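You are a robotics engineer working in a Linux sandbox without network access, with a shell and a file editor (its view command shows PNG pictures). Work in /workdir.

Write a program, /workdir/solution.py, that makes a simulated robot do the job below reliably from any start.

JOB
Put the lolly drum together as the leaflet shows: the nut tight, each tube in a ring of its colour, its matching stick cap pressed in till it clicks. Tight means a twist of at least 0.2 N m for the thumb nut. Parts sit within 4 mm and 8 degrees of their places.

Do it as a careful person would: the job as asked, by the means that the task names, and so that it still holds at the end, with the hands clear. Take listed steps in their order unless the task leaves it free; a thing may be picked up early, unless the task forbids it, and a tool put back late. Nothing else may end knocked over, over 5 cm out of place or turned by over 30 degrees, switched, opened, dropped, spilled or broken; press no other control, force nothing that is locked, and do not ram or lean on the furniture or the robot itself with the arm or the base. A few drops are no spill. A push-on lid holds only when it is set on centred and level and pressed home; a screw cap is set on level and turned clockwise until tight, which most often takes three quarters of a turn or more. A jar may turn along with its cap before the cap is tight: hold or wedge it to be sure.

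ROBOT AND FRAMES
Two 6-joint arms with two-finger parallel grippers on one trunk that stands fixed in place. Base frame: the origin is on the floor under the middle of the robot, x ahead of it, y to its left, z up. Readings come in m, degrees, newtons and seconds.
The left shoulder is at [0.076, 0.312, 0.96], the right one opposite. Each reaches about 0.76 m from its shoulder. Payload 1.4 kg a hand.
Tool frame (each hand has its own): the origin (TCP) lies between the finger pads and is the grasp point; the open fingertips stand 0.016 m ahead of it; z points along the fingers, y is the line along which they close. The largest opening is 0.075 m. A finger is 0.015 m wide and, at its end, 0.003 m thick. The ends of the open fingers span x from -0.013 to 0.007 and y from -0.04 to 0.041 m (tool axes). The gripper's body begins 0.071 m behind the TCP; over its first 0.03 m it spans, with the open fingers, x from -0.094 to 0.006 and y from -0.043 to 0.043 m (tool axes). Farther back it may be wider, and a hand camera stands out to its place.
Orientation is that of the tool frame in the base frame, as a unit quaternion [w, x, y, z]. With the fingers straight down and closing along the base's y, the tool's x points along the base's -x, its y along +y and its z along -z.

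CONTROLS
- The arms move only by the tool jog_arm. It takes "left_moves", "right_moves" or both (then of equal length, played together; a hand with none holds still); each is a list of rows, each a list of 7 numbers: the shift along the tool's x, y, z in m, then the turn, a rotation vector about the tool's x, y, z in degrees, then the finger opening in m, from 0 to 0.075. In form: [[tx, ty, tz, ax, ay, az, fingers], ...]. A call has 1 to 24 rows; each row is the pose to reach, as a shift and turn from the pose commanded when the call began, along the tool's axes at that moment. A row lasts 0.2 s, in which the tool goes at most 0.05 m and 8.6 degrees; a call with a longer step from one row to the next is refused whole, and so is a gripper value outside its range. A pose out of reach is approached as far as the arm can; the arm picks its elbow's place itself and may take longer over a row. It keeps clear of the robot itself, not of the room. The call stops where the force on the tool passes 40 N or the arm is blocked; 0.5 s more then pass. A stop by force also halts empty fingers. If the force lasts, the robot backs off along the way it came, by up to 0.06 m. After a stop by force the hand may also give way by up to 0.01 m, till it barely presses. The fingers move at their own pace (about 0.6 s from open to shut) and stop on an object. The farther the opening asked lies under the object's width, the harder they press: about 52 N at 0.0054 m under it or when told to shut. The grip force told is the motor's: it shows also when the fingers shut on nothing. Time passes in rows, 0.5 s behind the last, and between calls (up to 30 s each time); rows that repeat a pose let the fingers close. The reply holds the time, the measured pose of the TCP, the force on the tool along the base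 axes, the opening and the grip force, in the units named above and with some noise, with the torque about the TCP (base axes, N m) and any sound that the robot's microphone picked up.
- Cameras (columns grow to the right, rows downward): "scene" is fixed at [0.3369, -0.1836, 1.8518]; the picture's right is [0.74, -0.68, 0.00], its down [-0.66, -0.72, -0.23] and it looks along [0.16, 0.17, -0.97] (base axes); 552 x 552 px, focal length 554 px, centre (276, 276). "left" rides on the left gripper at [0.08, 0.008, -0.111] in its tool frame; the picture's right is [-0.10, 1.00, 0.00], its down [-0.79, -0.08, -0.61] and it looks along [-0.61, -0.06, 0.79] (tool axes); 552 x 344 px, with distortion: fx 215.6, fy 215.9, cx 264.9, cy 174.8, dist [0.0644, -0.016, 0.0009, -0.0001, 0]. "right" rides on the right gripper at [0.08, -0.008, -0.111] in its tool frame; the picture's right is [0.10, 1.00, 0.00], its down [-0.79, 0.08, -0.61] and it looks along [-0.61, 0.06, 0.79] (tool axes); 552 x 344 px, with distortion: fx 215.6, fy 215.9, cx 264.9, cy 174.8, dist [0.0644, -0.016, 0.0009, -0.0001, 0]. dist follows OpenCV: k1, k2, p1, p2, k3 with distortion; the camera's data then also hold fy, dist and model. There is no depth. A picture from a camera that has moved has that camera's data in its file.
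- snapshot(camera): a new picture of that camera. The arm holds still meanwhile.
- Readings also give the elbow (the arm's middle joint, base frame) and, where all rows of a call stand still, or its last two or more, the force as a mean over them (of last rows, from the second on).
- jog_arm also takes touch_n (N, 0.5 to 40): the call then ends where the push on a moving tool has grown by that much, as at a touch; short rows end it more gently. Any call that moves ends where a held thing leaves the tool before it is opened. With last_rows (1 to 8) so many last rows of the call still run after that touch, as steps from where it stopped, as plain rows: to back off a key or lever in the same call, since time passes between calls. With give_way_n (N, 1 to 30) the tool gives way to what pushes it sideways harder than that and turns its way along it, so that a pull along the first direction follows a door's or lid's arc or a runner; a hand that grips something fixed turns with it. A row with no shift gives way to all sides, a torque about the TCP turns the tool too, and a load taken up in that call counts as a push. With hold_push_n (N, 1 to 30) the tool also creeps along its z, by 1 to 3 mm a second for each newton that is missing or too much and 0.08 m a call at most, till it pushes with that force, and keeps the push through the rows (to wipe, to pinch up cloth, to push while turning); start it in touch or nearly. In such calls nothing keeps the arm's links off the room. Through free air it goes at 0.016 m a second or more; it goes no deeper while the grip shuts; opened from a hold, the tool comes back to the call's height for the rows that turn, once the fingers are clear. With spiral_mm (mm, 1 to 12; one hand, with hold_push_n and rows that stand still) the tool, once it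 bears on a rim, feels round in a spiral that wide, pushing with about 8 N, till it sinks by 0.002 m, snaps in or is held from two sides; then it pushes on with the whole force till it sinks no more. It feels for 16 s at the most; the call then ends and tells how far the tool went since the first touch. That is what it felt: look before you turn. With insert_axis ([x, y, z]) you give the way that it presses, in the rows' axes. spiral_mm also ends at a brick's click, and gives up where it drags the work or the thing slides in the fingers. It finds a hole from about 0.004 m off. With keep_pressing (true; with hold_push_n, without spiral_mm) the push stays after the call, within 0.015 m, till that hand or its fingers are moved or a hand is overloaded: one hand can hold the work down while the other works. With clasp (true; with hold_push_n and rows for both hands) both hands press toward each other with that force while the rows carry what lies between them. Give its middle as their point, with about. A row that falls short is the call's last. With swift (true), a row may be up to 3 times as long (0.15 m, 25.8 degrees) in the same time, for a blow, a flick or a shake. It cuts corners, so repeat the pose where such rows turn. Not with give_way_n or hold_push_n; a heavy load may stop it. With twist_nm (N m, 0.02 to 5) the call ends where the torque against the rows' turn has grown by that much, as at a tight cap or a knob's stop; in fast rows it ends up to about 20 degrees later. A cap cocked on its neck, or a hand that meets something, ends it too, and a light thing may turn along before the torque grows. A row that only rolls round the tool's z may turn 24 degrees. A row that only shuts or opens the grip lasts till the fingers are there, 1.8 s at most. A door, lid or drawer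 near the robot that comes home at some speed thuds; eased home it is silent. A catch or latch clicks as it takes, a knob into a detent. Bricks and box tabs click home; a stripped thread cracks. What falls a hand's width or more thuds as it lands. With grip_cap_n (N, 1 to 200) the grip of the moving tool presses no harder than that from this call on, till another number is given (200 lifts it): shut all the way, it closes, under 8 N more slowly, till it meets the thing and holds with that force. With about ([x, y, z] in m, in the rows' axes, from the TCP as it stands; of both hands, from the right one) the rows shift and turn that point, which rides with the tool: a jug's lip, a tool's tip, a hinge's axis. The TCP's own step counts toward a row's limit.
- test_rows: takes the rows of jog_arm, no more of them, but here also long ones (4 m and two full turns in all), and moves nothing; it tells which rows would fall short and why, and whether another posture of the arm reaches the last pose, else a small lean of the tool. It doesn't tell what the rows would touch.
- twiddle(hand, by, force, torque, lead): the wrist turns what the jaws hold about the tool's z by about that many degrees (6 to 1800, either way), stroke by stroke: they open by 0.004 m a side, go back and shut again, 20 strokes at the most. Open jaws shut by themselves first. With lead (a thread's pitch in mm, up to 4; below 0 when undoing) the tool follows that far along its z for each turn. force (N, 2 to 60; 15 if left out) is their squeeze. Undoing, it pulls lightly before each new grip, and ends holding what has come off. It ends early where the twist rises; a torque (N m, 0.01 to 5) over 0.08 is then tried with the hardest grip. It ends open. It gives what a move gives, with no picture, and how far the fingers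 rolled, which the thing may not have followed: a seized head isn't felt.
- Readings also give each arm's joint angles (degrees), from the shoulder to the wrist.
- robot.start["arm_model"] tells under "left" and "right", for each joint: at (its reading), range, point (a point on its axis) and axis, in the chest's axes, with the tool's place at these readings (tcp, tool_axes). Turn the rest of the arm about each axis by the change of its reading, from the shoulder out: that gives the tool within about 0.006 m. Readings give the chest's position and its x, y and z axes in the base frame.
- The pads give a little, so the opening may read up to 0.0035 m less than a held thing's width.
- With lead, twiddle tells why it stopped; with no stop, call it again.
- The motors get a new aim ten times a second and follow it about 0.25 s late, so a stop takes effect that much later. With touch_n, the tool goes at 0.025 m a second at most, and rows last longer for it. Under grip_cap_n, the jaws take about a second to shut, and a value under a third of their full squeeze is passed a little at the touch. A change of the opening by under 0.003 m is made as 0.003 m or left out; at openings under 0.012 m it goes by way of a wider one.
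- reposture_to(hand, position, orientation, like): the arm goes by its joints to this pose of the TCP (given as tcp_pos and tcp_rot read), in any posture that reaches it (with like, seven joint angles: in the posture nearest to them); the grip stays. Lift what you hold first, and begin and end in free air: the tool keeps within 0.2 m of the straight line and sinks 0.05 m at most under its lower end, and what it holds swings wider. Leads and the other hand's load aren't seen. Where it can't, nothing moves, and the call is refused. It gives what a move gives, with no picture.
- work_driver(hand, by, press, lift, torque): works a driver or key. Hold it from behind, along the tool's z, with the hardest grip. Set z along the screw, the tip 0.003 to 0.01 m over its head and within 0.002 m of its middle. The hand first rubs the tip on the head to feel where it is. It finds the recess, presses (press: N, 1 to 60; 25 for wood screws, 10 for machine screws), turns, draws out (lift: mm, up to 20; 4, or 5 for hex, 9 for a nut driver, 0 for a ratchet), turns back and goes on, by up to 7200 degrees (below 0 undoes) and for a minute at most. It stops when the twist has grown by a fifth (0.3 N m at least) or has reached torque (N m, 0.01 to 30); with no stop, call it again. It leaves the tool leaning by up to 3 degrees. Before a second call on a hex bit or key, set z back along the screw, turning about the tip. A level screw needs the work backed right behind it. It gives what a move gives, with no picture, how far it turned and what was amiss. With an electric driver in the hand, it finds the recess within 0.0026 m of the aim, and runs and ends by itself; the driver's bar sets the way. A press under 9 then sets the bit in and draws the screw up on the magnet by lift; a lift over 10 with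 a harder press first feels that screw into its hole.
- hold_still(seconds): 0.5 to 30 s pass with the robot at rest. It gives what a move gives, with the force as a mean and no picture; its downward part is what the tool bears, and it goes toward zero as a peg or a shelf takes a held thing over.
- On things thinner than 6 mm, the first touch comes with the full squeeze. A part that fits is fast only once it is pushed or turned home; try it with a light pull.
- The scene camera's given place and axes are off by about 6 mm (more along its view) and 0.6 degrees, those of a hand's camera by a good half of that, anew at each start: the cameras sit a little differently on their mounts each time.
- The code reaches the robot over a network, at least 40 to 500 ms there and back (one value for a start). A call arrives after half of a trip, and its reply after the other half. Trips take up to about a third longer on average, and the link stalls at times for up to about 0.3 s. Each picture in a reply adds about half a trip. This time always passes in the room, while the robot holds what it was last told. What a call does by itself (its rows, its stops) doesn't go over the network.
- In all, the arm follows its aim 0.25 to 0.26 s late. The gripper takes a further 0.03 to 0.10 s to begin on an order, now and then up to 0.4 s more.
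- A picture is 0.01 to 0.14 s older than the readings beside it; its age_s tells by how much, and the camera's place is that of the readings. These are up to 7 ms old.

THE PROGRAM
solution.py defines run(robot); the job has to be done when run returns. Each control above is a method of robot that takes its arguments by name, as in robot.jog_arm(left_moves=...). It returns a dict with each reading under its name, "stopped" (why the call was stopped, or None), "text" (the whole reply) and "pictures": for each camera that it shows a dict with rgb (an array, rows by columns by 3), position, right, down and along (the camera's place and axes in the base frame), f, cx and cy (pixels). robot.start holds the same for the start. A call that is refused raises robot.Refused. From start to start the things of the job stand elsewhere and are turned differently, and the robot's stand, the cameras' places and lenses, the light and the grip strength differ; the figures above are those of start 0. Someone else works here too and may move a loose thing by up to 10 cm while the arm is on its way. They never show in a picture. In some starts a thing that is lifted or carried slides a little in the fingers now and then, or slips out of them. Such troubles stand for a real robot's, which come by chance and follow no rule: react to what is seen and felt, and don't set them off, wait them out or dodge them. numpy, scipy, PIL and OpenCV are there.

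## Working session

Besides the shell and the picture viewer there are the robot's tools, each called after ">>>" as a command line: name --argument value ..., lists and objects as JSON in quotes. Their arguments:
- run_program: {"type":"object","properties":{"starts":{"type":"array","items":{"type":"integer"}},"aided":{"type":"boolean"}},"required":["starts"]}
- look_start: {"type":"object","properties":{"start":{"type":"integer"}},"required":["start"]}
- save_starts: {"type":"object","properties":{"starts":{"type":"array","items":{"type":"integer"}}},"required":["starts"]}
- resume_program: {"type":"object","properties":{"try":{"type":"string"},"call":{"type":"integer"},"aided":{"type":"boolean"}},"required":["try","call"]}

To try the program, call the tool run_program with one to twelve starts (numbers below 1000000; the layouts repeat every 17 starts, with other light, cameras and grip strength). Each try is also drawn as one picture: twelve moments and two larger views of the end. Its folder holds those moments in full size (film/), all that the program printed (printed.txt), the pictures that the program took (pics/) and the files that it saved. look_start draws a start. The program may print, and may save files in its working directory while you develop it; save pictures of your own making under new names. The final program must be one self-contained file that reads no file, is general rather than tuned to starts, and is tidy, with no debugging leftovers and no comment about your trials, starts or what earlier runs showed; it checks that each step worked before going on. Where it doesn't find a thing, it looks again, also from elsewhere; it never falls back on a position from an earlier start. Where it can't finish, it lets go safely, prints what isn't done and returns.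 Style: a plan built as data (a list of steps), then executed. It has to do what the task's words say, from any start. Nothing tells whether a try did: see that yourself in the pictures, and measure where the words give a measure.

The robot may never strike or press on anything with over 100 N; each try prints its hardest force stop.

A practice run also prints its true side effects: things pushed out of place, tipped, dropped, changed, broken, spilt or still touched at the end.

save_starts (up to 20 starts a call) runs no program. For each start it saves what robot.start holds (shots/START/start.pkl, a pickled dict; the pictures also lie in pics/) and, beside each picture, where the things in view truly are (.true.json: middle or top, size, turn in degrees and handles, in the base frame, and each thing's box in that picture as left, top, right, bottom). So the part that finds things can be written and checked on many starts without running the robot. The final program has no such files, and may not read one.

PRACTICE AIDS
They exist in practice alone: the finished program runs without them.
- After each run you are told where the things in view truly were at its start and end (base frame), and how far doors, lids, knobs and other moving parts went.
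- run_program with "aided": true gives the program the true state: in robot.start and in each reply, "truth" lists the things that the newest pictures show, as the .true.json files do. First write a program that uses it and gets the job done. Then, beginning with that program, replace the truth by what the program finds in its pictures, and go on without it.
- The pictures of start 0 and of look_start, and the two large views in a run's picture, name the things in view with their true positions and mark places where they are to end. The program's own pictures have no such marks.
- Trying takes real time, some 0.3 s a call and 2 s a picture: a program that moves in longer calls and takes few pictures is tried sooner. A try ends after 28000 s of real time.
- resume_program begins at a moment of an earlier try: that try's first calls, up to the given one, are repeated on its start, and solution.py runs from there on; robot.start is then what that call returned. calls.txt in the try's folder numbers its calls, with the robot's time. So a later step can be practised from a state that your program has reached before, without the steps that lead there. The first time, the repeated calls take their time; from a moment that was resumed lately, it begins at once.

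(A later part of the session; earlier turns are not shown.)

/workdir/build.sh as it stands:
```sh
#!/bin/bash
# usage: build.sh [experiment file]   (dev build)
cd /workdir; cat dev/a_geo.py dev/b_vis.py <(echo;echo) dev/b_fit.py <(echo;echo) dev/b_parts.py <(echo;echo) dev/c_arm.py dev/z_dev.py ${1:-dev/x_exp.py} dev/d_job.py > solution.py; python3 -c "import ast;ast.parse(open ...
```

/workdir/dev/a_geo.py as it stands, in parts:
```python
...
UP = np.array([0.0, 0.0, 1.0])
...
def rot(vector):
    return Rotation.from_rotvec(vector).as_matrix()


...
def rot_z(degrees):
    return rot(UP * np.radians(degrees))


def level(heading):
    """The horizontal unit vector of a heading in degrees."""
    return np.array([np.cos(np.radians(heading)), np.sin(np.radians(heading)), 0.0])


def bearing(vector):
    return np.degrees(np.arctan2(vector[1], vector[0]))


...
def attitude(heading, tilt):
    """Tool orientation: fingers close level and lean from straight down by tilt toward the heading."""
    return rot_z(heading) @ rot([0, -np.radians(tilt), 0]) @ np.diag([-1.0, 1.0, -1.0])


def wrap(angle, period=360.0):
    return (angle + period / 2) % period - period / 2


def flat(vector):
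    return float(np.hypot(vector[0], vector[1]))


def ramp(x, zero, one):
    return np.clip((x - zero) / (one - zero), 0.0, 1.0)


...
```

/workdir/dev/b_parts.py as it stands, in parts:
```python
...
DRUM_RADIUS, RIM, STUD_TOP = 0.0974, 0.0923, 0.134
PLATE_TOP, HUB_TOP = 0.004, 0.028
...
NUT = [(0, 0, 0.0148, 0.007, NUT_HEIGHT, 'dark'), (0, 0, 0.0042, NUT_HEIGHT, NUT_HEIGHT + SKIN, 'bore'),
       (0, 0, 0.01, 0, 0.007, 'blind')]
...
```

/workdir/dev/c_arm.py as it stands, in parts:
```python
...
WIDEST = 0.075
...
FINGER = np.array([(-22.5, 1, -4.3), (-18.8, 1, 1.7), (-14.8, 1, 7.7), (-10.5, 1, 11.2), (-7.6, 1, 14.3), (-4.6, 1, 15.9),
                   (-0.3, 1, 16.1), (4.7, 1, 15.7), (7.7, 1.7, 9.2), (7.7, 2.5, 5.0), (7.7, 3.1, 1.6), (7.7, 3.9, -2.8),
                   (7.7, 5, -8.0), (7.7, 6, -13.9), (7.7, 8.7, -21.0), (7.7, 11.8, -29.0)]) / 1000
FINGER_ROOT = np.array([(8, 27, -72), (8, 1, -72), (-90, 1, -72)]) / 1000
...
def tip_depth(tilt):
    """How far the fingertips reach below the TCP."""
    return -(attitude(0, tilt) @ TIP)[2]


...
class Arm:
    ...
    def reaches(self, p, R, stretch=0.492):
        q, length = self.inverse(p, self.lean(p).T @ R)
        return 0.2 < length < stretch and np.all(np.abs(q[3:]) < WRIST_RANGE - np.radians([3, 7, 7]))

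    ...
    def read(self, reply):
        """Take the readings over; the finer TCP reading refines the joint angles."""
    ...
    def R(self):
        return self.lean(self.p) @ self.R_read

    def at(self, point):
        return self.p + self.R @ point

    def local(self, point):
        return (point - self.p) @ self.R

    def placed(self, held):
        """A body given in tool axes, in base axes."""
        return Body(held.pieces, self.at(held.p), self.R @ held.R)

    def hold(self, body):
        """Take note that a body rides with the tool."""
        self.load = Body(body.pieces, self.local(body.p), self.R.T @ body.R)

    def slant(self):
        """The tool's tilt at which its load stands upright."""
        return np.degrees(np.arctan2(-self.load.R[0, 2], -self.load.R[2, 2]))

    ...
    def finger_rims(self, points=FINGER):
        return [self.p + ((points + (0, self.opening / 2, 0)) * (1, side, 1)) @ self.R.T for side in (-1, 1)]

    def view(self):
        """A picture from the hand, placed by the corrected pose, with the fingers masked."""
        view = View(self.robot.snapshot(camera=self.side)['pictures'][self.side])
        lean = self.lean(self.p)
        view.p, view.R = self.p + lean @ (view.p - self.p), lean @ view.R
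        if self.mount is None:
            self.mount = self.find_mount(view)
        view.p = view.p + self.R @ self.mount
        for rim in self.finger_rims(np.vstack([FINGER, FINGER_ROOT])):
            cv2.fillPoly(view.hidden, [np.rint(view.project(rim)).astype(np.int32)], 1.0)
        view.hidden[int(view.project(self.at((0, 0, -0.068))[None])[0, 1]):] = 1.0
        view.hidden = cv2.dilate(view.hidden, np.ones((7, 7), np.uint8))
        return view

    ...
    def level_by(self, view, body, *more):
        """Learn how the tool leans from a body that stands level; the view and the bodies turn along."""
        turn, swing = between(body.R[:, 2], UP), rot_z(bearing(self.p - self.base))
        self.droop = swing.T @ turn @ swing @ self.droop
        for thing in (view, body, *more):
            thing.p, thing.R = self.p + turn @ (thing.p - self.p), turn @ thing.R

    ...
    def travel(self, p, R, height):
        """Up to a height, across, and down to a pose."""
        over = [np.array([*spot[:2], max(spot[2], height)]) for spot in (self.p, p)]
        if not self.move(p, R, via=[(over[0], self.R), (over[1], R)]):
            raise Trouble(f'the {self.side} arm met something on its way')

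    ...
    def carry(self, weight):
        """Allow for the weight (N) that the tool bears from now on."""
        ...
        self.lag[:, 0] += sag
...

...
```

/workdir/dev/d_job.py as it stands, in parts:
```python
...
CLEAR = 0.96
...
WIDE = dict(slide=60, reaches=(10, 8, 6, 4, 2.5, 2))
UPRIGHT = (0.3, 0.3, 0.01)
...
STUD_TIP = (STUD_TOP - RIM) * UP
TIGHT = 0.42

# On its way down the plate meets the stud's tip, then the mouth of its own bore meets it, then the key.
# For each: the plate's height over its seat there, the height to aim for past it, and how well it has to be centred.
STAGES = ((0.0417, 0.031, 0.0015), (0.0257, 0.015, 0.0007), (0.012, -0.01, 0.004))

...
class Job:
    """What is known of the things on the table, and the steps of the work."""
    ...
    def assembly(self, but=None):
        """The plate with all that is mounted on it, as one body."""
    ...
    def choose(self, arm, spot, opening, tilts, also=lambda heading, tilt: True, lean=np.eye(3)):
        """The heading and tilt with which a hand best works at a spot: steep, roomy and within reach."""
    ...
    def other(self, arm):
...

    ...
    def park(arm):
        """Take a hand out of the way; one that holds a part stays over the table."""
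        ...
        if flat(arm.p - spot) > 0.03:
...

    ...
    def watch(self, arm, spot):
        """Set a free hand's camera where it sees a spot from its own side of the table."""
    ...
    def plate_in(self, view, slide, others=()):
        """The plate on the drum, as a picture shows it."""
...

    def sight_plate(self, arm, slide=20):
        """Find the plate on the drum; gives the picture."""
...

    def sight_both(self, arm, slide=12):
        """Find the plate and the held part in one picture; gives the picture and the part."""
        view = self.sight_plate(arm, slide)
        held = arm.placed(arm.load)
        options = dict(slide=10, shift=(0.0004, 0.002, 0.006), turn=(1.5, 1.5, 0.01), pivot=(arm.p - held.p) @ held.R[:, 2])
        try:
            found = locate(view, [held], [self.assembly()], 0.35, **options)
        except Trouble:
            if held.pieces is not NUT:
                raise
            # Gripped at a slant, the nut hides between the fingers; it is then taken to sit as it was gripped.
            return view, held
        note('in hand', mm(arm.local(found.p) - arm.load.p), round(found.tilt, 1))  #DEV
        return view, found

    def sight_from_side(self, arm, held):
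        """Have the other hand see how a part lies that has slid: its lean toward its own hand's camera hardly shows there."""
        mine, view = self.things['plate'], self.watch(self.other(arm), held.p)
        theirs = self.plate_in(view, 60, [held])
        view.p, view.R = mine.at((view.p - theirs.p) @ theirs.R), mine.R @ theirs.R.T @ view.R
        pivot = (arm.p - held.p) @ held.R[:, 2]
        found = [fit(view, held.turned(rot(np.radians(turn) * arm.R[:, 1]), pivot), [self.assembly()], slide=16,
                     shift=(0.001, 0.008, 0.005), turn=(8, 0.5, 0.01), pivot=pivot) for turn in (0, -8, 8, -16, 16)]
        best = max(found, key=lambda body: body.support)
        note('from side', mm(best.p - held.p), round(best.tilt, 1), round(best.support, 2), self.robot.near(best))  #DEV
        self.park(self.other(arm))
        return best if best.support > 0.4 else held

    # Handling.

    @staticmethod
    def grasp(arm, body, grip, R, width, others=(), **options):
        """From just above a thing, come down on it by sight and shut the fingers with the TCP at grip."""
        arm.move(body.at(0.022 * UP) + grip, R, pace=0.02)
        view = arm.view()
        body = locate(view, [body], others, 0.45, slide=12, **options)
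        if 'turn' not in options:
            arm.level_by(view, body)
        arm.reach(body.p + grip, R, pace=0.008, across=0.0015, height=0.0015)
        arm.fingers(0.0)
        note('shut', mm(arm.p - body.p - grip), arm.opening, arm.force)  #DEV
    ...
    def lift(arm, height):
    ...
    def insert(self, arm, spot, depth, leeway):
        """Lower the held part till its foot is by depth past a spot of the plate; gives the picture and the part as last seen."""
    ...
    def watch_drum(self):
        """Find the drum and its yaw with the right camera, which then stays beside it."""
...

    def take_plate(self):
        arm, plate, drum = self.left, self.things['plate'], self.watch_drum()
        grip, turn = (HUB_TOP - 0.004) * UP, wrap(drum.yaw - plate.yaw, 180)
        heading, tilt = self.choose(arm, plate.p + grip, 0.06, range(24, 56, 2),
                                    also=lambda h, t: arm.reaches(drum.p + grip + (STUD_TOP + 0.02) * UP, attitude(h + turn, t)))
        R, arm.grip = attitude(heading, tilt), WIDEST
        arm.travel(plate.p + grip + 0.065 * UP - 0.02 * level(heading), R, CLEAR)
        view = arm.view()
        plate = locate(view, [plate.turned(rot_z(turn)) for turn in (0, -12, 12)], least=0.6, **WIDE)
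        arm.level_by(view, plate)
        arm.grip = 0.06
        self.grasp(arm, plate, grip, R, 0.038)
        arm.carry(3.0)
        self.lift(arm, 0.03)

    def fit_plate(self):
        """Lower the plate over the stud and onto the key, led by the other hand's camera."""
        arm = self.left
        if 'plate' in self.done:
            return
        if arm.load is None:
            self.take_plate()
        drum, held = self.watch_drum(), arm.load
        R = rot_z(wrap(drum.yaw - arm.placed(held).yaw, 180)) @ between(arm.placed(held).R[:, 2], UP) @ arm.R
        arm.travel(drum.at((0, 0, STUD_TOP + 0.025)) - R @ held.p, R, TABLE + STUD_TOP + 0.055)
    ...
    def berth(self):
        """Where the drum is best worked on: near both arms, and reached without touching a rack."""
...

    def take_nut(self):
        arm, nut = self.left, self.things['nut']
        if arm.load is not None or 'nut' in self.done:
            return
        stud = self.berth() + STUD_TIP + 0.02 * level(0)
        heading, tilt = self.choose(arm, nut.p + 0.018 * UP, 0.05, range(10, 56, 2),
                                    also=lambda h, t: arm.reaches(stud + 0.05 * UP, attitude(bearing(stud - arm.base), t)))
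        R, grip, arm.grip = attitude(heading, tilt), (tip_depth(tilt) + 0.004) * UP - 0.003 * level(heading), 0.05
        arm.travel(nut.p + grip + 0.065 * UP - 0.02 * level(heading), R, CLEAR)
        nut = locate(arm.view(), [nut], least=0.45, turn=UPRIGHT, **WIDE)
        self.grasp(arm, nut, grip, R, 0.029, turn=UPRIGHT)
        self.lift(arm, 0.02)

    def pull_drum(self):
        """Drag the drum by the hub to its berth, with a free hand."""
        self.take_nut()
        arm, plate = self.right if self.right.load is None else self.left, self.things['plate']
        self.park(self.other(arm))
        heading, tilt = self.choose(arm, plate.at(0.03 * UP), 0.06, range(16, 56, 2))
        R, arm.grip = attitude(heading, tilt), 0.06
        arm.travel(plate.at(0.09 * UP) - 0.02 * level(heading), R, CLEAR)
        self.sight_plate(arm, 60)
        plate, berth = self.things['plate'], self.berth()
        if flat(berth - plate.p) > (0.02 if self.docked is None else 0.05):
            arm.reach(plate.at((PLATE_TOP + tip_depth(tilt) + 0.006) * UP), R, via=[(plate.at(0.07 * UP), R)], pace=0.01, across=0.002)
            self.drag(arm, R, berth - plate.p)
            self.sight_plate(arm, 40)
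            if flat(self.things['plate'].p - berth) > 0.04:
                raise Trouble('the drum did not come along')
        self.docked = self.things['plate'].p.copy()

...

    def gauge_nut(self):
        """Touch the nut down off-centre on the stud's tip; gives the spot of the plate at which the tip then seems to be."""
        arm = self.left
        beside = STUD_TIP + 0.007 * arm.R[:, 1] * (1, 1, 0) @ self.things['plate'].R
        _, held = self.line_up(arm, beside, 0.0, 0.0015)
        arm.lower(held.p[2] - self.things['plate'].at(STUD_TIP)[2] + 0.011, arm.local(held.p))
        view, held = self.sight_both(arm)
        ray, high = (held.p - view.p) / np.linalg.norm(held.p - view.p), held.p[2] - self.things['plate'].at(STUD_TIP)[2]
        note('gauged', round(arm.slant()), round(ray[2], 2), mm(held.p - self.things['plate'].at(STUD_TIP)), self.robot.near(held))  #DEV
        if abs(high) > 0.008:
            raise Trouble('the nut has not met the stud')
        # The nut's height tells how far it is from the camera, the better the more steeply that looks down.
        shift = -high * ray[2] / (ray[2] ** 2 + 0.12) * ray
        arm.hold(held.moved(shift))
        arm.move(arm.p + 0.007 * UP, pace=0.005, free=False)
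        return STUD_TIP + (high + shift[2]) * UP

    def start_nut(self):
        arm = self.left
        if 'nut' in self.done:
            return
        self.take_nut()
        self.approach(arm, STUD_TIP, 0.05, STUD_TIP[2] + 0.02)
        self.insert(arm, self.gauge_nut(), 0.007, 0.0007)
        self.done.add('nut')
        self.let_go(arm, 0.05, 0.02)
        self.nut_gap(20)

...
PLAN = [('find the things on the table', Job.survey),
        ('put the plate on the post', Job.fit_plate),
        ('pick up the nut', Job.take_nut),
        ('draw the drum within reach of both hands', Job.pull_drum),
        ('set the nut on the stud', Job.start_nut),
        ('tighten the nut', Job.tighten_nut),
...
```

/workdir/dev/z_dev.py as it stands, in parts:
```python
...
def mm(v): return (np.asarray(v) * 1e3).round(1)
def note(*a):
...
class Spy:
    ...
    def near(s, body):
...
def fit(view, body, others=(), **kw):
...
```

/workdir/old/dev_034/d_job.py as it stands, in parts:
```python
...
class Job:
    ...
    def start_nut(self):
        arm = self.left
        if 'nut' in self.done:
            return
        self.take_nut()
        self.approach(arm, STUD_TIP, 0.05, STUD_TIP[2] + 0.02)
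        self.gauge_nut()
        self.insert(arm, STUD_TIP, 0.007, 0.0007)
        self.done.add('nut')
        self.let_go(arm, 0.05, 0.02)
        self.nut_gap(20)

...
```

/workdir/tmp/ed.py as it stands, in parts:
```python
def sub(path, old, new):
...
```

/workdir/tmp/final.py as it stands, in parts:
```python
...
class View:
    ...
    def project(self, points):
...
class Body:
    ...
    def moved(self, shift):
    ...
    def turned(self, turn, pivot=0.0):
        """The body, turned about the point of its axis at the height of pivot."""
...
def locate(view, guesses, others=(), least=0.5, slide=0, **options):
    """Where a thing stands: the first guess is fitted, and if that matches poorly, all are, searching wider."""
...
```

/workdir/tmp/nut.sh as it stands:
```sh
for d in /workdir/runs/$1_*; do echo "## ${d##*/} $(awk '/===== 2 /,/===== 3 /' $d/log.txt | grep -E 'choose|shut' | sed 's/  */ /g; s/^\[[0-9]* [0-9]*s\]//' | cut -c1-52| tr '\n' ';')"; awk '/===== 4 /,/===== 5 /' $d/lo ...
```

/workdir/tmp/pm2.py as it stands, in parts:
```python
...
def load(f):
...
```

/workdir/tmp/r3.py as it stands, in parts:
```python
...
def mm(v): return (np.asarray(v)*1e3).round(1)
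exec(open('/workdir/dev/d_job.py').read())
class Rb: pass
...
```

View /workdir/tmp/a.png

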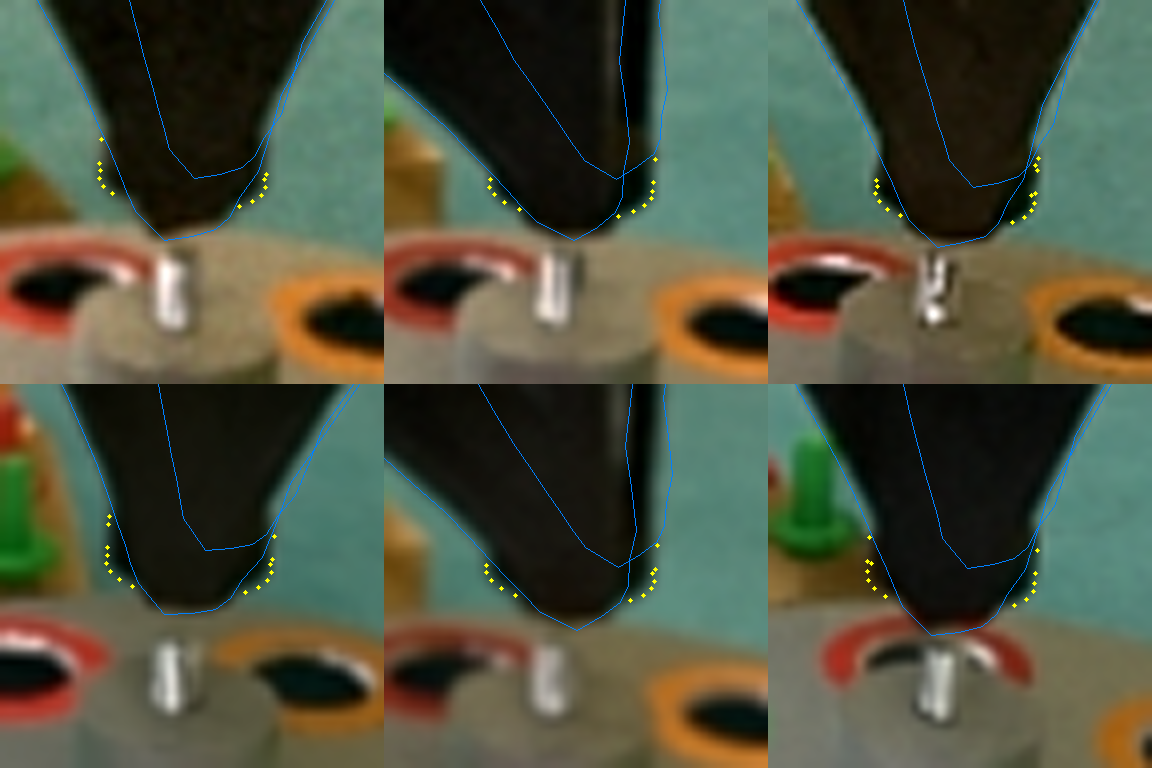

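```bash
cd /workdir && cat tmp/ed.py && cat > tmp/e1.py <<'E'
exec(open('/workdir/tmp/ed.py').read())
sub('c_arm.py', '''    def view(self):
        """A picture from the hand''', '''    def mask_fingers(self, view):
        for rim in self.finger_rims(np.vstack([FINGER, FINGER_ROOT])):
            cv2.fillPoly(view.hidden, [np.rint(view.project(rim)).astype(np.int32)], 1.0)

    def view(self):
        """A picture from the hand''')
sub('c_arm.py', '''        view.p = view.p + self.R @ self.mount
        for rim in self.finger_rims(np.vstack([FINGER, FINGER_ROOT])):
            cv2.fillPoly(view.hidden, [np.rint(view.project(rim)).astype(np.int32)], 1.0)
''', '''        view.p = view.p + self.R @ self.mount
        self.mask_fingers(view)
''')
s = open('/workdir/dev/d_job.py').read()
a, b = s.index('    def sight_both('), s.index('    # Handling.')
s = s[:a] + '''    def sight_both(self, arm, slide=12):
        """Find the plate and the held part in one picture; gives the picture and the part."""
        view = self.sight_plate(arm, slide)
        held = arm.placed(arm.load)
        options = dict(slide=10, shift=(0.0004, 0.002, 0.006), turn=(1.5, 1.5, 0.01), pivot=(arm.p - held.p) @ held.R[:, 2])
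        try:
            held = locate(view, [held], [self.assembly()], 0.35, **options)
        except Trouble:
            # Gripped at a slant, the nut hides between the fingers; it is then taken to sit as it was gripped.
            if held.pieces is not NUT:
                raise
        note('in hand', mm(arm.local(held.p) - arm.load.p), round(held.tilt, 1))  #DEV
        if held.pieces is NUT and np.linalg.norm(held.p - self.things['plate'].at(STUD_TIP)) < 0.02:
            held = self.range_nut(arm, held, view.p)
            arm.hold(held)
        return view, held

    def side_view(self, arm, spot):
        """The other hand's picture of a spot, placed by the plate as this hand has seen it."""
        mine, view = self.things['plate'], self.watch(self.other(arm), spot)
        theirs = self.plate_in(view, 60, [arm.placed(arm.load)])
        view.p, view.R = mine.at((view.p - theirs.p) @ theirs.R), mine.R @ theirs.R.T @ view.R
        arm.mask_fingers(view)
        return view

    def range_nut(self, arm, nut, eye):
        """Have the other hand see where the held nut lies along the line of sight from its own hand's camera."""
        view, ray = self.side_view(arm, self.things['plate'].at(STUD_TIP)), (nut.p - eye) / flat(nut.p - eye)
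        found = max((fit(view, nut.moved(far * ray), [self.assembly()], reaches=(3, 2.5, 2), shift=(0.0005, 0.004, 0.002), turn=UPRIGHT)
                     for far in (0, -0.003, 0.003, -0.006, 0.006)), key=lambda body: body.seen)
        across = level(bearing(nut.p - view.p) + 90)
        note('ranged', round(arm.slant()), found.seen, round(found.support, 2), mm((found.p - nut.p) @ across / (ray @ across)), mm((found.p - nut.p)[2]))  #DEV
        return nut.moved((found.p - nut.p) @ across / (ray @ across) * ray) if found.seen >= 8 else nut

    def sight_from_side(self, arm, held):
        """Have the other hand see how a part lies that has slid: its lean toward its own hand's camera hardly shows there."""
        view, pivot = self.side_view(arm, held.p), (arm.p - held.p) @ held.R[:, 2]
        found = [fit(view, held.turned(rot(np.radians(turn) * arm.R[:, 1]), pivot), [self.assembly()], slide=16,
                     shift=(0.001, 0.008, 0.005), turn=(8, 0.5, 0.01), pivot=pivot) for turn in (0, -8, 8, -16, 16)]
        best = max(found, key=lambda body: body.support)
        note('from side', mm(best.p - held.p), round(best.tilt, 1), round(best.support, 2), self.robot.near(best))  #DEV
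        self.park(self.other(arm))
        return best if best.support > 0.4 else held

''' + s[b:]
a, b = s.index('    def gauge_nut('), s.index('    def start_nut(')
s = s[:a] + s[b:]
s = s.replace("self.insert(arm, self.gauge_nut(), 0.007, 0.0007)", "self.insert(arm, STUD_TIP, 0.007, 0.0007)")
a, b = s.index('    def take_plate('), s.index('    def fit_plate(')
s = s[:a] + '''    def take_plate(self):
        """Pick the plate up by its hub, with the very fingertips if it lies at arm's length."""
        arm, drum = self.left, self.watch_drum()
        for _ in range(3):
            known = self.things['plate']
            far, out = flat(known.p - arm.base), level(bearing(known.p - arm.base))
            grip, turn = (HUB_TOP - 0.004) * UP - 0.009 * ramp(far, 0.65, 0.68) * out, wrap(drum.yaw - known.yaw, 180)
            spot = known.p + grip - max(far - LONGEST, 0.0) * out
            heading, tilt = self.choose(arm, spot, 0.06, range(24, 58, 2),
                                        also=lambda h, t: arm.reaches(drum.p + grip + (STUD_TOP + 0.02) * UP, attitude(h + turn, t)))
            R, arm.grip = attitude(heading, tilt), WIDEST
            arm.travel(spot + 0.065 * UP - 0.02 * level(heading), R, CLEAR)
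            view = arm.view()
            plate = self.things['plate'] = locate(view, [known.turned(rot_z(turn)) for turn in (0, -12, 12)], least=0.6, **WIDE)
            arm.level_by(view, plate)
            note('plate at', mm(plate.p), mm(plate.p - known.p), arm.reaches(plate.p + grip, R, stretch=0.503))  #DEV
            if flat(plate.p - known.p) < MOVED and arm.reaches(plate.p + grip, R, stretch=0.503):
                break
        arm.grip = 0.06
        self.grasp(arm, plate, grip, R, 0.038)
        arm.carry(3.0)
        self.lift(arm, 0.03)

''' + s[b:]
a, b = s.index('    def take_nut('), s.index('    def pull_drum(')
s = s[:a] + '''    def take_nut(self):
        arm = self.left
        if arm.load is not None or 'nut' in self.done:
            return
        stud = self.berth() + STUD_TIP + 0.02 * level(0)
        for _ in range(3):
            known = self.things['nut']
            heading, tilt = self.choose(arm, known.p + 0.018 * UP, 0.05, range(10, 56, 2),
                                        also=lambda h, t: arm.reaches(stud + 0.05 * UP, attitude(bearing(stud - arm.base), t)))
            R, grip, arm.grip = attitude(heading, tilt), (tip_depth(tilt) + 0.004) * UP - 0.003 * level(heading), 0.05
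            arm.travel(known.p + grip + 0.065 * UP - 0.02 * level(heading), R, CLEAR)
            nut = self.things['nut'] = locate(arm.view(), [known], least=0.45, turn=UPRIGHT, **WIDE)
            if flat(nut.p - known.p) < MOVED:
                break
        self.grasp(arm, nut, grip, R, 0.029, turn=UPRIGHT)
        self.lift(arm, 0.02)

''' + s[b:]
s = s.replace('''TIGHT = 0.42
''', '''TIGHT = 0.42

# How far from its arm's base the plate can be taken, and the shift from which a thing is approached anew.
LONGEST, MOVED = 0.695, 0.035
''')
open('/workdir/dev/d_job.py', 'w').write(s)
E
python3 tmp/e1.py && grep -n "def ramp" -A4 dev/a_geo.py && cat > dev/x_nut.py <<'E'
def dev_start(job):
    del PLAN[5:]
    return job, 0
def save_state(job, tag): pass
E
./build.sh dev/x_nut.py; sed -i 's/TRICK|gauged|landed|TROUBLE|felt/TRICK|ranged|landed|TROUBLE|nut gap/' tmp/nut.sh
```

```text
def sub(path, old, new):
    path=path if path.startswith('/') else '/workdir/dev/'+path
    s=open(path).read(); assert s.count(old)==1,(path,old,s.count(old)); open(path,'w').write(s.replace(old,new))
def between(path, a, b, new):
    """replace from the start of a up to (not including) b"""
    path=path if path.startswith('/') else '/workdir/dev/'+path
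    s=open(path).read(); assert s.count(a)==1,(a,s.count(a)); i=s.index(a); j=s.index(b,i); open(path,'w').write(s[:i]+new+s[j:])
56:def ramp(x, zero, one):
57-    return np.clip((x - zero) / (one - zero), 0.0, 1.0)
58-
59-
60-class Trouble(Exception):
unused in save_state {'keep'}
unused in trick {'name', 'job', 'arm'}
unused in save_state {'job', 'tag'}
unused in choose {'heading'}
unused in survey {'body'}
unused in take_nut {'h'}
never used load_state
```

```bash
cd /workdir && sed -i 's/LONGEST, MOVED = 0.695, 0.035/LONGEST, MOVED = 0.69, 0.035/' dev/d_job.py && cat > dev/x_nut.py <<'E'
def dev_start(job):
    del PLAN[5:]
    def start(job):
        arm = job.left
        k = (0, 0.005, -0.005)[int(job.robot.start['right_tcp_pos'][0] * 1e4) % 3]
        if arm.load is not None and not job.aside:
            ray = arm.load.p - np.array([0.08, 0.008, -0.111]); ray /= np.linalg.norm(ray)
            arm.load = arm.load.moved(k * ray); note('TRICK', k)
        Job.start_nut(job)
    PLAN[4] = ('nut', start)
    job.finish = lambda: None
    return job, 0
def save_state(job, tag): pass
E
./build.sh dev/x_nut.py | grep -v unused
```

```text
never used load_state
```

>>> run_program --starts '[219,202,212,123,222,83,134,90]' --aided true

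```text
start 219: the program ran to its end; ended at 119 s after 81 calls; force stops 0; side effects: none; picture: runs/040_start219/film.png
truly, at the start (base frame, m): lolly drum middle [0.591, 0.039, 0.787], turned -91.0 degrees; drum plate middle [0.673, 0.268, 0.734], turned -97.0 degrees; red lolly tube middle [0.576, -0.195, 0.774], turned -120.0 degrees; green lolly tube middle [0.521, -0.163, 0.774], turned -120.0 degrees; orange lolly tube middle [0.544, -0.251, 0.774], turned -120.0 degrees; red lolly tube middle [0.457, -0.274, 0.774], turned -120.0 degrees; green lolly tube middle [0.512, -0.306, 0.774], turned -120.0 degrees; orange lolly tube middle [0.489, -0.219, 0.774], turned -120.0 degrees; thumb nut middle [0.458, 0.038, 0.728], turned -89.0 degrees; red stick cap middle [0.453, 0.255, 0.771], turned -87.0 degrees; green stick cap middle [0.509, 0.258, 0.771], turned -87.0 degrees; orange stick cap middle [0.447, 0.363, 0.771], turned -87.0 degrees; red stick cap middle [0.506, 0.312, 0.771], turned -87.0 degrees; green stick cap middle [0.45, 0.309, 0.771], turned -87.0 degrees; orange stick cap middle [0.503, 0.366, 0.771], turned -87.0 degrees; stick holder middle [0.478, 0.311, 0.747], turned -87.0 degrees
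truly, at the end (base frame, m): lolly drum middle [0.479, -0.008, 0.787], turned -94.0 degrees; drum plate middle [0.479, -0.008, 0.826], turned -93.0 degrees; red lolly tube middle [0.576, -0.195, 0.774], turned -120.0 degrees; green lolly tube middle [0.521, -0.163, 0.774], turned -120.0 degrees; orange lolly tube middle [0.544, -0.251, 0.774], turned -120.0 degrees; red lolly tube middle [0.457, -0.274, 0.774], turned -120.0 degrees; green lolly tube middle [0.512, -0.306, 0.774], turned -120.0 degrees; orange lolly tube middle [0.489, -0.219, 0.774], turned -120.0 degrees; thumb nut middle [0.479, -0.008, 0.855], turned -129.0 degrees; red stick cap middle [0.453, 0.255, 0.771], turned -87.0 degrees; green stick cap middle [0.509, 0.258, 0.771], turned -87.0 degrees; orange stick cap middle [0.447, 0.363, 0.771], turned -87.0 degrees; red stick cap middle [0.506, 0.312, 0.771], turned -87.0 degrees; green stick cap middle [0.45, 0.309, 0.771], turned -87.0 degrees; orange stick cap middle [0.503, 0.366, 0.771], turned -87.0 degrees; tube holder middle [0.517, -0.235, 0.74], turned -120.0 degrees
The lolly drum is put together.

start 202: the program ran to its end; ended at 168 s after 90 calls; force stops 0; side effects: none; picture: runs/040_start202/film.png
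truly, at the start (base frame, m): lolly drum middle [0.591, 0.04, 0.787], turned -91.0 degrees; drum plate middle [0.673, 0.268, 0.734], turned -97.0 degrees; red lolly tube middle [0.576, -0.195, 0.774], turned -120.0 degrees; green lolly tube middle [0.521, -0.163, 0.774], turned -120.0 degrees; orange lolly tube middle [0.544, -0.25, 0.774], turned -120.0 degrees; red lolly tube middle [0.457, -0.274, 0.774], turned -120.0 degrees; green lolly tube middle [0.513, -0.306, 0.774], turned -120.0 degrees; orange lolly tube middle [0.489, -0.218, 0.774], turned -120.0 degrees; thumb nut middle [0.458, 0.039, 0.728], turned -89.0 degrees; red stick cap middle [0.453, 0.255, 0.771], turned -87.0 degrees; green stick cap middle [0.509, 0.259, 0.771], turned -87.0 degrees; orange stick cap middle [0.447, 0.363, 0.771], turned -87.0 degrees; red stick cap middle [0.506, 0.313, 0.771], turned -87.0 degrees; green stick cap middle [0.45, 0.309, 0.771], turned -87.0 degrees; orange stick cap middle [0.503, 0.366, 0.771], turned -87.0 degrees; stick holder middle [0.478, 0.311, 0.747], turned -87.0 degrees
truly, at the end (base frame, m): lolly drum middle [0.476, -0.009, 0.787], turned -95.0 degrees; drum plate middle [0.476, -0.01, 0.826], turned -93.0 degrees; red lolly tube middle [0.576, -0.195, 0.774], turned -120.0 degrees; green lolly tube middle [0.521, -0.163, 0.774], turned -120.0 degrees; orange lolly tube middle [0.544, -0.25, 0.774], turned -120.0 degrees; red lolly tube middle [0.457, -0.274, 0.774], turned -120.0 degrees; green lolly tube middle [0.513, -0.306, 0.774], turned -120.0 degrees; orange lolly tube middle [0.489, -0.218, 0.774], turned -120.0 degrees; thumb nut middle [0.476, -0.009, 0.855], turned -122.0 degrees; red stick cap middle [0.453, 0.255,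 0.771], turned -87.0 degrees; green stick cap middle [0.509, 0.259, 0.771], turned -87.0 degrees; orange stick cap middle [0.447, 0.363, 0.771], turned -87.0 degrees; red stick cap middle [0.506, 0.313, 0.771], turned -87.0 degrees; green stick cap middle [0.45, 0.309, 0.771], turned -87.0 degrees; orange stick cap middle [0.503, 0.366, 0.771], turned -87.0 degrees; tube holder middle [0.517, -0.234, 0.74], turned -120.0 degrees
The lolly drum is put together.

start 212: the program ran to its end; ended at 137 s after 97 calls; force stops 0; side effects: none; picture: runs/040_start212/film.png
truly, at the start (base frame, m): lolly drum middle [0.593, 0.045, 0.787], turned -102.0 degrees; drum plate middle [0.661, 0.301, 0.734], turned -91.0 degrees; red lolly tube middle [0.504, -0.136, 0.774], turned -69.0 degrees; green lolly tube middle [0.444, -0.159, 0.774], turned -69.0 degrees; orange lolly tube middle [0.527, -0.196, 0.774], turned -69.0 degrees; red lolly tube middle [0.49, -0.279, 0.774], turned -69.0 degrees; green lolly tube middle [0.55, -0.256, 0.774], turned -69.0 degrees; orange lolly tube middle [0.467, -0.219, 0.774], turned -69.0 degrees; thumb nut middle [0.431, 0.062, 0.728], turned -74.0 degrees; red stick cap middle [0.443, 0.209, 0.771], turned -95.0 degrees; green stick cap middle [0.499, 0.204, 0.771], turned -95.0 degrees; orange stick cap middle [0.452, 0.317, 0.771], turned -95.0 degrees; red stick cap middle [0.503, 0.258, 0.771], turned -95.0 degrees; green stick cap middle [0.447, 0.263, 0.771], turned -95.0 degrees; orange stick cap middle [0.508, 0.312, 0.771], turned -95.0 degrees; stick holder middle [0.475, 0.261, 0.747], turned -95.0 degrees
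truly, at the end (base frame, m): lolly drum middle [0.47, 0.0, 0.787], turned -103.0 degrees; drum plate middle [0.469, 0.0, 0.826], turned -103.0 degrees; red lolly tube middle [0.504, -0.136, 0.774], turned -69.0 degrees; green lolly tube middle [0.444, -0.159, 0.774], turned -69.0 degrees; orange lolly tube middle [0.527, -0.196, 0.774], turned -69.0 degrees; red lolly tube middle [0.49, -0.279, 0.774], turned -69.0 degrees; green lolly tube middle [0.55, -0.256, 0.774], turned -69.0 degrees; orange lolly tube middle [0.467, -0.219, 0.774], turned -69.0 degrees; thumb nut middle [0.47, 0.0, 0.855], turned -106.0 degrees; red stick cap middle [0.443, 0.209, 0.771], turned -95.0 degrees; green stick cap middle [0.499, 0.204, 0.771], turned -95.0 degrees; orange stick cap middle [0.452, 0.317, 0.771], turned -95.0 degrees; red stick cap middle [0.503, 0.258, 0.771], turned -95.0 degrees; green stick cap middle [0.447, 0.263, 0.771], turned -95.0 degrees; orange stick cap middle [0.508, 0.312, 0.771], turned -95.0 degrees; tube holder middle [0.497, -0.207, 0.74], turned -69.0 degrees
The lolly drum is put together.

start 123: the program ran to its end; ended at 149 s after 106 calls; force stops 0; side effects: none; picture: runs/040_start123/film.png
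truly, at the start (base frame, m): lolly drum middle [0.596, 0.031, 0.787], turned -92.0 degrees; drum plate middle [0.666, 0.283, 0.734], turned -92.0 degrees; red lolly tube middle [0.522, -0.158, 0.774], turned -96.0 degrees; green lolly tube middle [0.458, -0.151, 0.774], turned -96.0 degrees; orange lolly tube middle [0.515, -0.221, 0.774], turned -96.0 degrees; red lolly tube middle [0.444, -0.278, 0.774], turned -96.0 degrees; green lolly tube middle [0.508, -0.285, 0.774], turned -96.0 degrees; orange lolly tube middle [0.451, -0.215, 0.774], turned -96.0 degrees; thumb nut middle [0.425, 0.033, 0.728], turned -69.0 degrees; red stick cap middle [0.451, 0.213, 0.771], turned -88.0 degrees; green stick cap middle [0.507, 0.215, 0.771], turned -88.0 degrees; orange stick cap middle [0.448, 0.321, 0.771], turned -88.0 degrees; red stick cap middle [0.506, 0.269, 0.771], turned -88.0 degrees; green stick cap middle [0.45, 0.267, 0.771], turned -88.0 degrees; orange stick cap middle [0.504, 0.323, 0.771], turned -88.0 degrees; stick holder middle [0.478, 0.268, 0.747], turned -88.0 degrees
truly, at the end (base frame, m): lolly drum middle [0.475, -0.011, 0.787], turned -95.0 degrees; drum plate middle [0.475, -0.012, 0.826], turned -93.0 degrees; red lolly tube middle [0.522, -0.158, 0.774], turned -96.0 degrees; green lolly tube middle [0.458, -0.151, 0.774], turned -96.0 degrees; orange lolly tube middle [0.515, -0.221, 0.774], turned -96.0 degrees; red lolly tube middle [0.444, -0.278, 0.774], turned -96.0 degrees; green lolly tube middle [0.508, -0.285, 0.774], turned -96.0 degrees; orange lolly tube middle [0.451, -0.215, 0.774], turned -96.0 degrees; thumb nut middle [0.475, -0.011, 0.855], turned -57.0 degrees; red stick cap middle [0.451, 0.213, 0.771], turned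 -88.0 degrees; green stick cap middle [0.507, 0.215, 0.771], turned -88.0 degrees; orange stick cap middle [0.448, 0.321, 0.771], turned -88.0 degrees; red stick cap middle [0.506, 0.269, 0.771], turned -88.0 degrees; green stick cap middle [0.45, 0.267, 0.771], turned -88.0 degrees; orange stick cap middle [0.504, 0.323, 0.771], turned -88.0 degrees; tube holder middle [0.483, -0.218, 0.74], turned -96.0 degrees
The lolly drum is put together.

start 222: the program ran to its end; ended at 139 s after 98 calls; force stops 0; side effects: none; picture: runs/040_start222/film.png
truly, at the start (base frame, m): lolly drum middle [0.618, 0.05, 0.787], turned -102.0 degrees; drum plate middle [0.675, 0.307, 0.734], turned -85.0 degrees; red lolly tube middle [0.542, -0.152, 0.774], turned -110.0 degrees; green lolly tube middle [0.482, -0.13, 0.774], turned -110.0 degrees; orange lolly tube middle [0.52, -0.212, 0.774], turned -110.0 degrees; red lolly tube middle [0.438, -0.25, 0.774], turned -110.0 degrees; green lolly tube middle [0.498, -0.272, 0.774], turned -110.0 degrees; orange lolly tube middle [0.46, -0.19, 0.774], turned -110.0 degrees; thumb nut middle [0.465, -0.016, 0.728], turned -66.0 degrees; red stick cap middle [0.458, 0.214, 0.771], turned -76.0 degrees; green stick cap middle [0.513, 0.227, 0.771], turned -76.0 degrees; orange stick cap middle [0.432, 0.319, 0.771], turned -76.0 degrees; red stick cap middle [0.499, 0.28, 0.771], turned -76.0 degrees; green stick cap middle [0.445, 0.266, 0.771], turned -76.0 degrees; orange stick cap middle [0.486, 0.332, 0.771], turned -76.0 degrees; stick holder middle [0.472, 0.273, 0.747], turned -76.0 degrees
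truly, at the end (base frame, m): lolly drum middle [0.471, 0.012, 0.787], turned -103.0 degrees; drum plate middle [0.47, 0.011, 0.826], turned -103.0 degrees; red lolly tube middle [0.542, -0.152, 0.774], turned -110.0 degrees; green lolly tube middle [0.482, -0.13, 0.774], turned -110.0 degrees; orange lolly tube middle [0.52, -0.212, 0.774], turned -110.0 degrees; red lolly tube middle [0.438, -0.25, 0.774], turned -110.0 degrees; green lolly tube middle [0.498, -0.272, 0.774], turned -110.0 degrees; orange lolly tube middle [0.46, -0.19, 0.774], turned -110.0 degrees; thumb nut middle [0.471, 0.012, 0.855], turned -58.0 degrees; red stick cap middle [0.458, 0.214, 0.771], turned -76.0 degrees; green stick cap middle [0.513, 0.227, 0.771], turned -76.0 degrees; orange stick cap middle [0.432, 0.319, 0.771], turned -76.0 degrees; red stick cap middle [0.499, 0.28, 0.771], turned -76.0 degrees; green stick cap middle [0.445, 0.266, 0.771], turned -76.0 degrees; orange stick cap middle [0.486, 0.332, 0.771], turned -76.0 degrees; tube holder middle [0.49, -0.201, 0.74], turned -110.0 degrees
The lolly drum is put together.

start 83: the program ran to its end; ended at 147 s after 103 calls; force stops 0; side effects: none; picture: runs/040_start83/film.png
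truly, at the start (base frame, m): lolly drum middle [0.591, 0.039, 0.787], turned -91.0 degrees; drum plate middle [0.673, 0.268, 0.734], turned -97.0 degrees; red lolly tube middle [0.576, -0.195, 0.774], turned -120.0 degrees; green lolly tube middle [0.521, -0.163, 0.774], turned -120.0 degrees; orange lolly tube middle [0.544, -0.251, 0.774], turned -120.0 degrees; red lolly tube middle [0.457, -0.274, 0.774], turned -120.0 degrees; green lolly tube middle [0.512, -0.306, 0.774], turned -120.0 degrees; orange lolly tube middle [0.489, -0.219, 0.774], turned -120.0 degrees; thumb nut middle [0.458, 0.038, 0.728], turned -89.0 degrees; red stick cap middle [0.453, 0.255, 0.771], turned -87.0 degrees; green stick cap middle [0.509, 0.258, 0.771], turned -87.0 degrees; orange stick cap middle [0.447, 0.363, 0.771], turned -87.0 degrees; red stick cap middle [0.506, 0.312, 0.771], turned -87.0 degrees; green stick cap middle [0.45, 0.309, 0.771], turned -87.0 degrees; orange stick cap middle [0.503, 0.366, 0.771], turned -87.0 degrees; stick holder middle [0.478, 0.311, 0.747], turned -87.0 degrees
truly, at the end (base frame, m): lolly drum middle [0.475, -0.007, 0.787], turned -92.0 degrees; drum plate middle [0.475, -0.008, 0.826], turned -91.0 degrees; red lolly tube middle [0.576, -0.195, 0.774], turned -120.0 degrees; green lolly tube middle [0.521, -0.163, 0.774], turned -120.0 degrees; orange lolly tube middle [0.544, -0.251, 0.774], turned -120.0 degrees; red lolly tube middle [0.457, -0.274, 0.774], turned -120.0 degrees; green lolly tube middle [0.512, -0.306, 0.774], turned -120.0 degrees; orange lolly tube middle [0.489, -0.219, 0.774], turned -120.0 degrees; thumb nut middle [0.475, -0.007, 0.855], turned -119.0 degrees; red stick cap middle [0.453, 0.255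, 0.771], turned -87.0 degrees; green stick cap middle [0.509, 0.258, 0.771], turned -87.0 degrees; orange stick cap middle [0.447, 0.363, 0.771], turned -87.0 degrees; red stick cap middle [0.506, 0.312, 0.771], turned -87.0 degrees; green stick cap middle [0.45, 0.309, 0.771], turned -87.0 degrees; orange stick cap middle [0.503, 0.366, 0.771], turned -87.0 degrees; tube holder middle [0.517, -0.235, 0.74], turned -120.0 degrees
The lolly drum is put together.

start 134: the program ran to its end; ended at 136 s after 95 calls; force stops 0; side effects: none; picture: runs/040_start134/film.png
truly, at the start (base frame, m): lolly drum middle [0.591, 0.039, 0.787], turned -91.0 degrees; drum plate middle [0.673, 0.268, 0.734], turned -97.0 degrees; red lolly tube middle [0.576, -0.195, 0.774], turned -120.0 degrees; green lolly tube middle [0.521, -0.163, 0.774], turned -120.0 degrees; orange lolly tube middle [0.544, -0.251, 0.774], turned -120.0 degrees; red lolly tube middle [0.457, -0.274, 0.774], turned -120.0 degrees; green lolly tube middle [0.512, -0.306, 0.774], turned -120.0 degrees; orange lolly tube middle [0.489, -0.219, 0.774], turned -120.0 degrees; thumb nut middle [0.458, 0.038, 0.728], turned -89.0 degrees; red stick cap middle [0.453, 0.255, 0.771], turned -87.0 degrees; green stick cap middle [0.509, 0.258, 0.771], turned -87.0 degrees; orange stick cap middle [0.447, 0.363, 0.771], turned -87.0 degrees; red stick cap middle [0.506, 0.312, 0.771], turned -87.0 degrees; green stick cap middle [0.45, 0.309, 0.771], turned -87.0 degrees; orange stick cap middle [0.503, 0.366, 0.771], turned -87.0 degrees; stick holder middle [0.478, 0.311, 0.747], turned -87.0 degrees
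truly, at the end (base frame, m): lolly drum middle [0.477, -0.01, 0.787], turned -96.0 degrees; drum plate middle [0.477, -0.011, 0.826], turned -93.0 degrees; red lolly tube middle [0.576, -0.195, 0.774], turned -120.0 degrees; green lolly tube middle [0.521, -0.163, 0.774], turned -120.0 degrees; orange lolly tube middle [0.544, -0.251, 0.774], turned -120.0 degrees; red lolly tube middle [0.457, -0.274, 0.774], turned -120.0 degrees; green lolly tube middle [0.512, -0.306, 0.774], turned -120.0 degrees; orange lolly tube middle [0.489, -0.219, 0.774], turned -120.0 degrees; thumb nut middle [0.477, -0.01, 0.855], turned -128.0 degrees; red stick cap middle [0.453, 0.255, 0.771], turned -87.0 degrees; green stick cap middle [0.509, 0.258, 0.771], turned -87.0 degrees; orange stick cap middle [0.447, 0.363, 0.771], turned -87.0 degrees; red stick cap middle [0.506, 0.312, 0.771], turned -87.0 degrees; green stick cap middle [0.45, 0.309, 0.771], turned -87.0 degrees; orange stick cap middle [0.503, 0.366, 0.771], turned -87.0 degrees; tube holder middle [0.517, -0.235, 0.74], turned -120.0 degrees
The lolly drum is put together.

start 90: the program ran to its end; ended at 150 s after 87 calls; force stops 0; side effects: none; picture: runs/040_start90/film.png
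truly, at the start (base frame, m): lolly drum middle [0.568, 0.042, 0.787], turned -89.0 degrees; drum plate middle [0.658, 0.266, 0.734], turned -88.0 degrees; red lolly tube middle [0.512, -0.151, 0.774], turned -73.0 degrees; green lolly tube middle [0.451, -0.17, 0.774], turned -73.0 degrees; orange lolly tube middle [0.531, -0.213, 0.774], turned -73.0 degrees; red lolly tube middle [0.489, -0.293, 0.774], turned -73.0 degrees; green lolly tube middle [0.55, -0.274, 0.774], turned -73.0 degrees; orange lolly tube middle [0.47, -0.231, 0.774], turned -73.0 degrees; thumb nut middle [0.432, 0.05, 0.728], turned -114.0 degrees; red stick cap middle [0.433, 0.2, 0.771], turned -103.0 degrees; green stick cap middle [0.488, 0.187, 0.771], turned -103.0 degrees; orange stick cap middle [0.458, 0.305, 0.771], turned -103.0 degrees; red stick cap middle [0.5, 0.24, 0.771], turned -103.0 degrees; green stick cap middle [0.446, 0.253, 0.771], turned -103.0 degrees; orange stick cap middle [0.513, 0.292, 0.771], turned -103.0 degrees; stick holder middle [0.473, 0.246, 0.747], turned -103.0 degrees
truly, at the end (base frame, m): lolly drum middle [0.477, -0.005, 0.787], turned -93.0 degrees; drum plate middle [0.477, -0.005, 0.826], turned -91.0 degrees; red lolly tube middle [0.512, -0.151, 0.774], turned -73.0 degrees; green lolly tube middle [0.451, -0.17, 0.774], turned -73.0 degrees; orange lolly tube middle [0.531, -0.213, 0.774], turned -73.0 degrees; red lolly tube middle [0.489, -0.293, 0.774], turned -73.0 degrees; green lolly tube middle [0.55, -0.274, 0.774], turned -73.0 degrees; orange lolly tube middle [0.47, -0.231, 0.774], turned -73.0 degrees; thumb nut middle [0.477, -0.005, 0.855], turned -146.0 degrees; red stick cap middle [0.433, 0.2, 0.771], turned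 -103.0 degrees; green stick cap middle [0.488, 0.187, 0.771], turned -103.0 degrees; orange stick cap middle [0.458, 0.305, 0.771], turned -103.0 degrees; red stick cap middle [0.5, 0.24, 0.771], turned -103.0 degrees; green stick cap middle [0.446, 0.253, 0.771], turned -103.0 degrees; orange stick cap middle [0.513, 0.292, 0.771], turned -103.0 degrees; tube holder middle [0.501, -0.222, 0.74], turned -73.0 degrees
The lolly drum is put together.
```

```bash
cd /workdir && bash tmp/nut.sh 040; grep -hE "plate at|choose|shut|TROUBLE|plate sits" runs/040_start212/log.txt | cut -c1-130
```

```text
## 040_start123  choose left [430. 26. 738.] [ 24. -59. 22.] ahead -; choose left [411.2 -26.3 736. ] [ 22. -43. 22.] ahe; shut [ 1.7 -0.9 0.1] 0.027 [-3.2 4.2 1.5];
 TRICK -0.005; ranged 22 14 1.0 3.1 -2.4; ranged 23 13 1.0 0.7 0.1; ranged 23 13 1.0 -0.1 0.5; ranged 23 15 1.0 0.7 -1.1; ranged 23 10 0.91 -1.0 0.3; landed [-0.1 0.5 -7.1] T [ 0. 1. 29.] tilt 0; nut gap [0.3 0.2 6.1] -95.2 [([0.475, -0.011, 0.855], -57.0, 0)] [([0.475, -0.011, 0.787], -95.0, 0)];

## 040_start134  choose left [452. 34. 738.] [38. 3. 34.] ahead -34; shut [-0.2 -0. -0.7] 0.0288 [-3.3 1.8 2.6];
 TRICK -0.005; ranged 34 11 1.0 1.4 -1.4; ranged 34 11 1.0 0.3 0.0; ranged 34 10 1.0 0.2 0.1; landed [-0.3 0.5 -6.8] T [ 0. 1. 29.] tilt 0; nut gap [0.2 0. 6.3] -92.6 [([0.477, -0.01, 0.855], -128.0, 0)] [([0.477, -0.01, 0.787], -96.0, 0)];

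## 040_start202  choose left [476. 36. 738.] [62. -2. 44.] ahead -32; shut [-0.1 -0.7 -1. ] 0.0291 [-0.2 1.5 2.2];
 TRICK -0.005; ranged 44 13 1.0 3.4 0.3; ranged 44 7 0.88 0.2 2.2; ranged 44 12 1.0 0.3 1.6; ranged 44 10 1.0 0.0 2.0; landed [-0.7 0.9 -5.7] T [ 0. 0. 34.] tilt 1; nut gap [0.3 0.1 6.6] -92.6 [([0.476, -0.009, 0.855], -122.0, 0)] [([0.476, -0.009, 0.787], -95.0, 0)];

## 040_start212  choose left [444. 54. 738.] [31. -3. 26.] ahead -33; shut [ 0.1 0.7 -0.8] 0.0273 [-0.3 0.4 2.9];
 TRICK -0.005; ranged 26 15 1.0 3.8 -2.7; ranged 27 12 1.0 0.1 -0.6; ranged 27 15 1.0 0.0 -0.7; ranged 27 13 1.0 -0.0 -0.8; ranged 27 12 0.86 -0.3 -1.2; landed [ 0.2 0.8 -6.6] T [ 1. 0. 29.] tilt 0; nut gap [0.3 0.3 6.6] -101.7 [([0.47, 0.0, 0.855], -106.0, 0)] [([0.47, 0.0, 0.787], -103.0, 0)];

## 040_start219  choose left [464. 32. 738.] [48. 4. 44.] ahead -34; shut [ 0.2 -1.4 1.7] 0.0286 [-0.3 0. 0.1];
 TRICK 0.005; ranged 44 12 0.86 -6.8 1.8; ranged 44 12 0.92 0.4 -0.0; ranged 44 15 0.88 -0.8 -0.4; landed [-0.2 0.8 -7.2] T [ 0. 0. 29.] tilt 0; nut gap [0.3 0.3 6.8] -92.1 [([0.479, -0.008, 0.855], -129.0, 0)] [([0.479, -0.008, 0.787], -94.0, 0)];

## 040_start222  choose left [466. -30. 738.] [ 22. -39. 22.] ahead ; shut [-0.4 -0.4 -1.3] 0.0277 [ 0.8 -0.2 1.9];
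 TRICK 0.005; ranged 22 13 1.0 -5.0 2.6; ranged 22 15 0.88 0.4 -1.2; ranged 22 15 1.0 -0.3 0.3; ranged 22 16 1.0 0.2 -1.1; ranged 22 13 0.76 -0.1 -1.6; landed [ 0.3 0.4 -6.9] T [ 1. 1. 29.] tilt 0; nut gap [0.4 0.3 6.7] -105.0 [([0.471, 0.012, 0.855], -58.0, 0)] [([0.471, 0.012, 0.787], -103.0, 0)];

## 040_start83  choose left [456. 40. 738.] [39. -3. 36.] ahead -33; shut [ 0. -0.1 0.3] 0.0286 [-0.6 0.3 0.1];
 TRICK -0.005; ranged 36 11 1.0 2.6 -1.6; ranged 35 11 1.0 1.0 -0.9; ranged 35 11 1.0 -0.5 -0.1; ranged 35 11 1.0 0.0 -0.0; landed [ 0.1 0.5 -6.4] T [ 0. 1. 29.] tilt 0; nut gap [0.4 0.4 6.6] -91.3 [([0.475, -0.007, 0.855], -119.0, 0)] [([0.475, -0.007, 0.787], -92.0, 0)];

## 040_start90  choose left [432. 50. 738.] [37. -4. 34.] ahead -34; shut [-1. -0.8 0.7] 0.0273 [-0.8 0.1 -0.2];
 TRICK 0; ranged 34 12 1.0 -2.5 1.3; ranged 34 12 1.0 0.2 -0.2; ranged 34 12 1.0 0.0 -0.6; ranged 34 11 1.0 -0.8 0.7; ranged 34 11 1.0 0.6 -0.7; ranged 34 9 0.75 -0.3 -1.3; landed [-0.4 0.5 -6.5] T [ 0. 0. 29.] tilt 0; nut gap [0.2 0. 6.3] -89.8 [([0.477, -0.005, 0.855], -146.0, 0)] [([0.477, -0.005, 0.787], -93.0, 0)];

[5 10s] choose left [678. 294. 744.] [ 50. -38.  46.] ahead -1
[7 16s] plate at [660.5 302.4 723.6] [-17.5   8.4   3.6] True
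[13 24s] shut [-0.  -0.7  0.6] 0.0372 [-2.9 -0.6  0.5]
[40 52s] plate sits [ 0.4  0.3 -0.6]
[41 57s] choose left [444.  54. 738.] [31. -3. 26.] ahead -33
[47 67s] shut [ 0.1  0.7 -0.8] 0.0273 [-0.3  0.4  2.9]
[49 74s] choose right [591.6  49.1 847.8] [48. 33. 48.] ahead 33
[63 102s] choose left [471.6  -0.8 872.8] [ 26. -36.  26.] ahead -36
```

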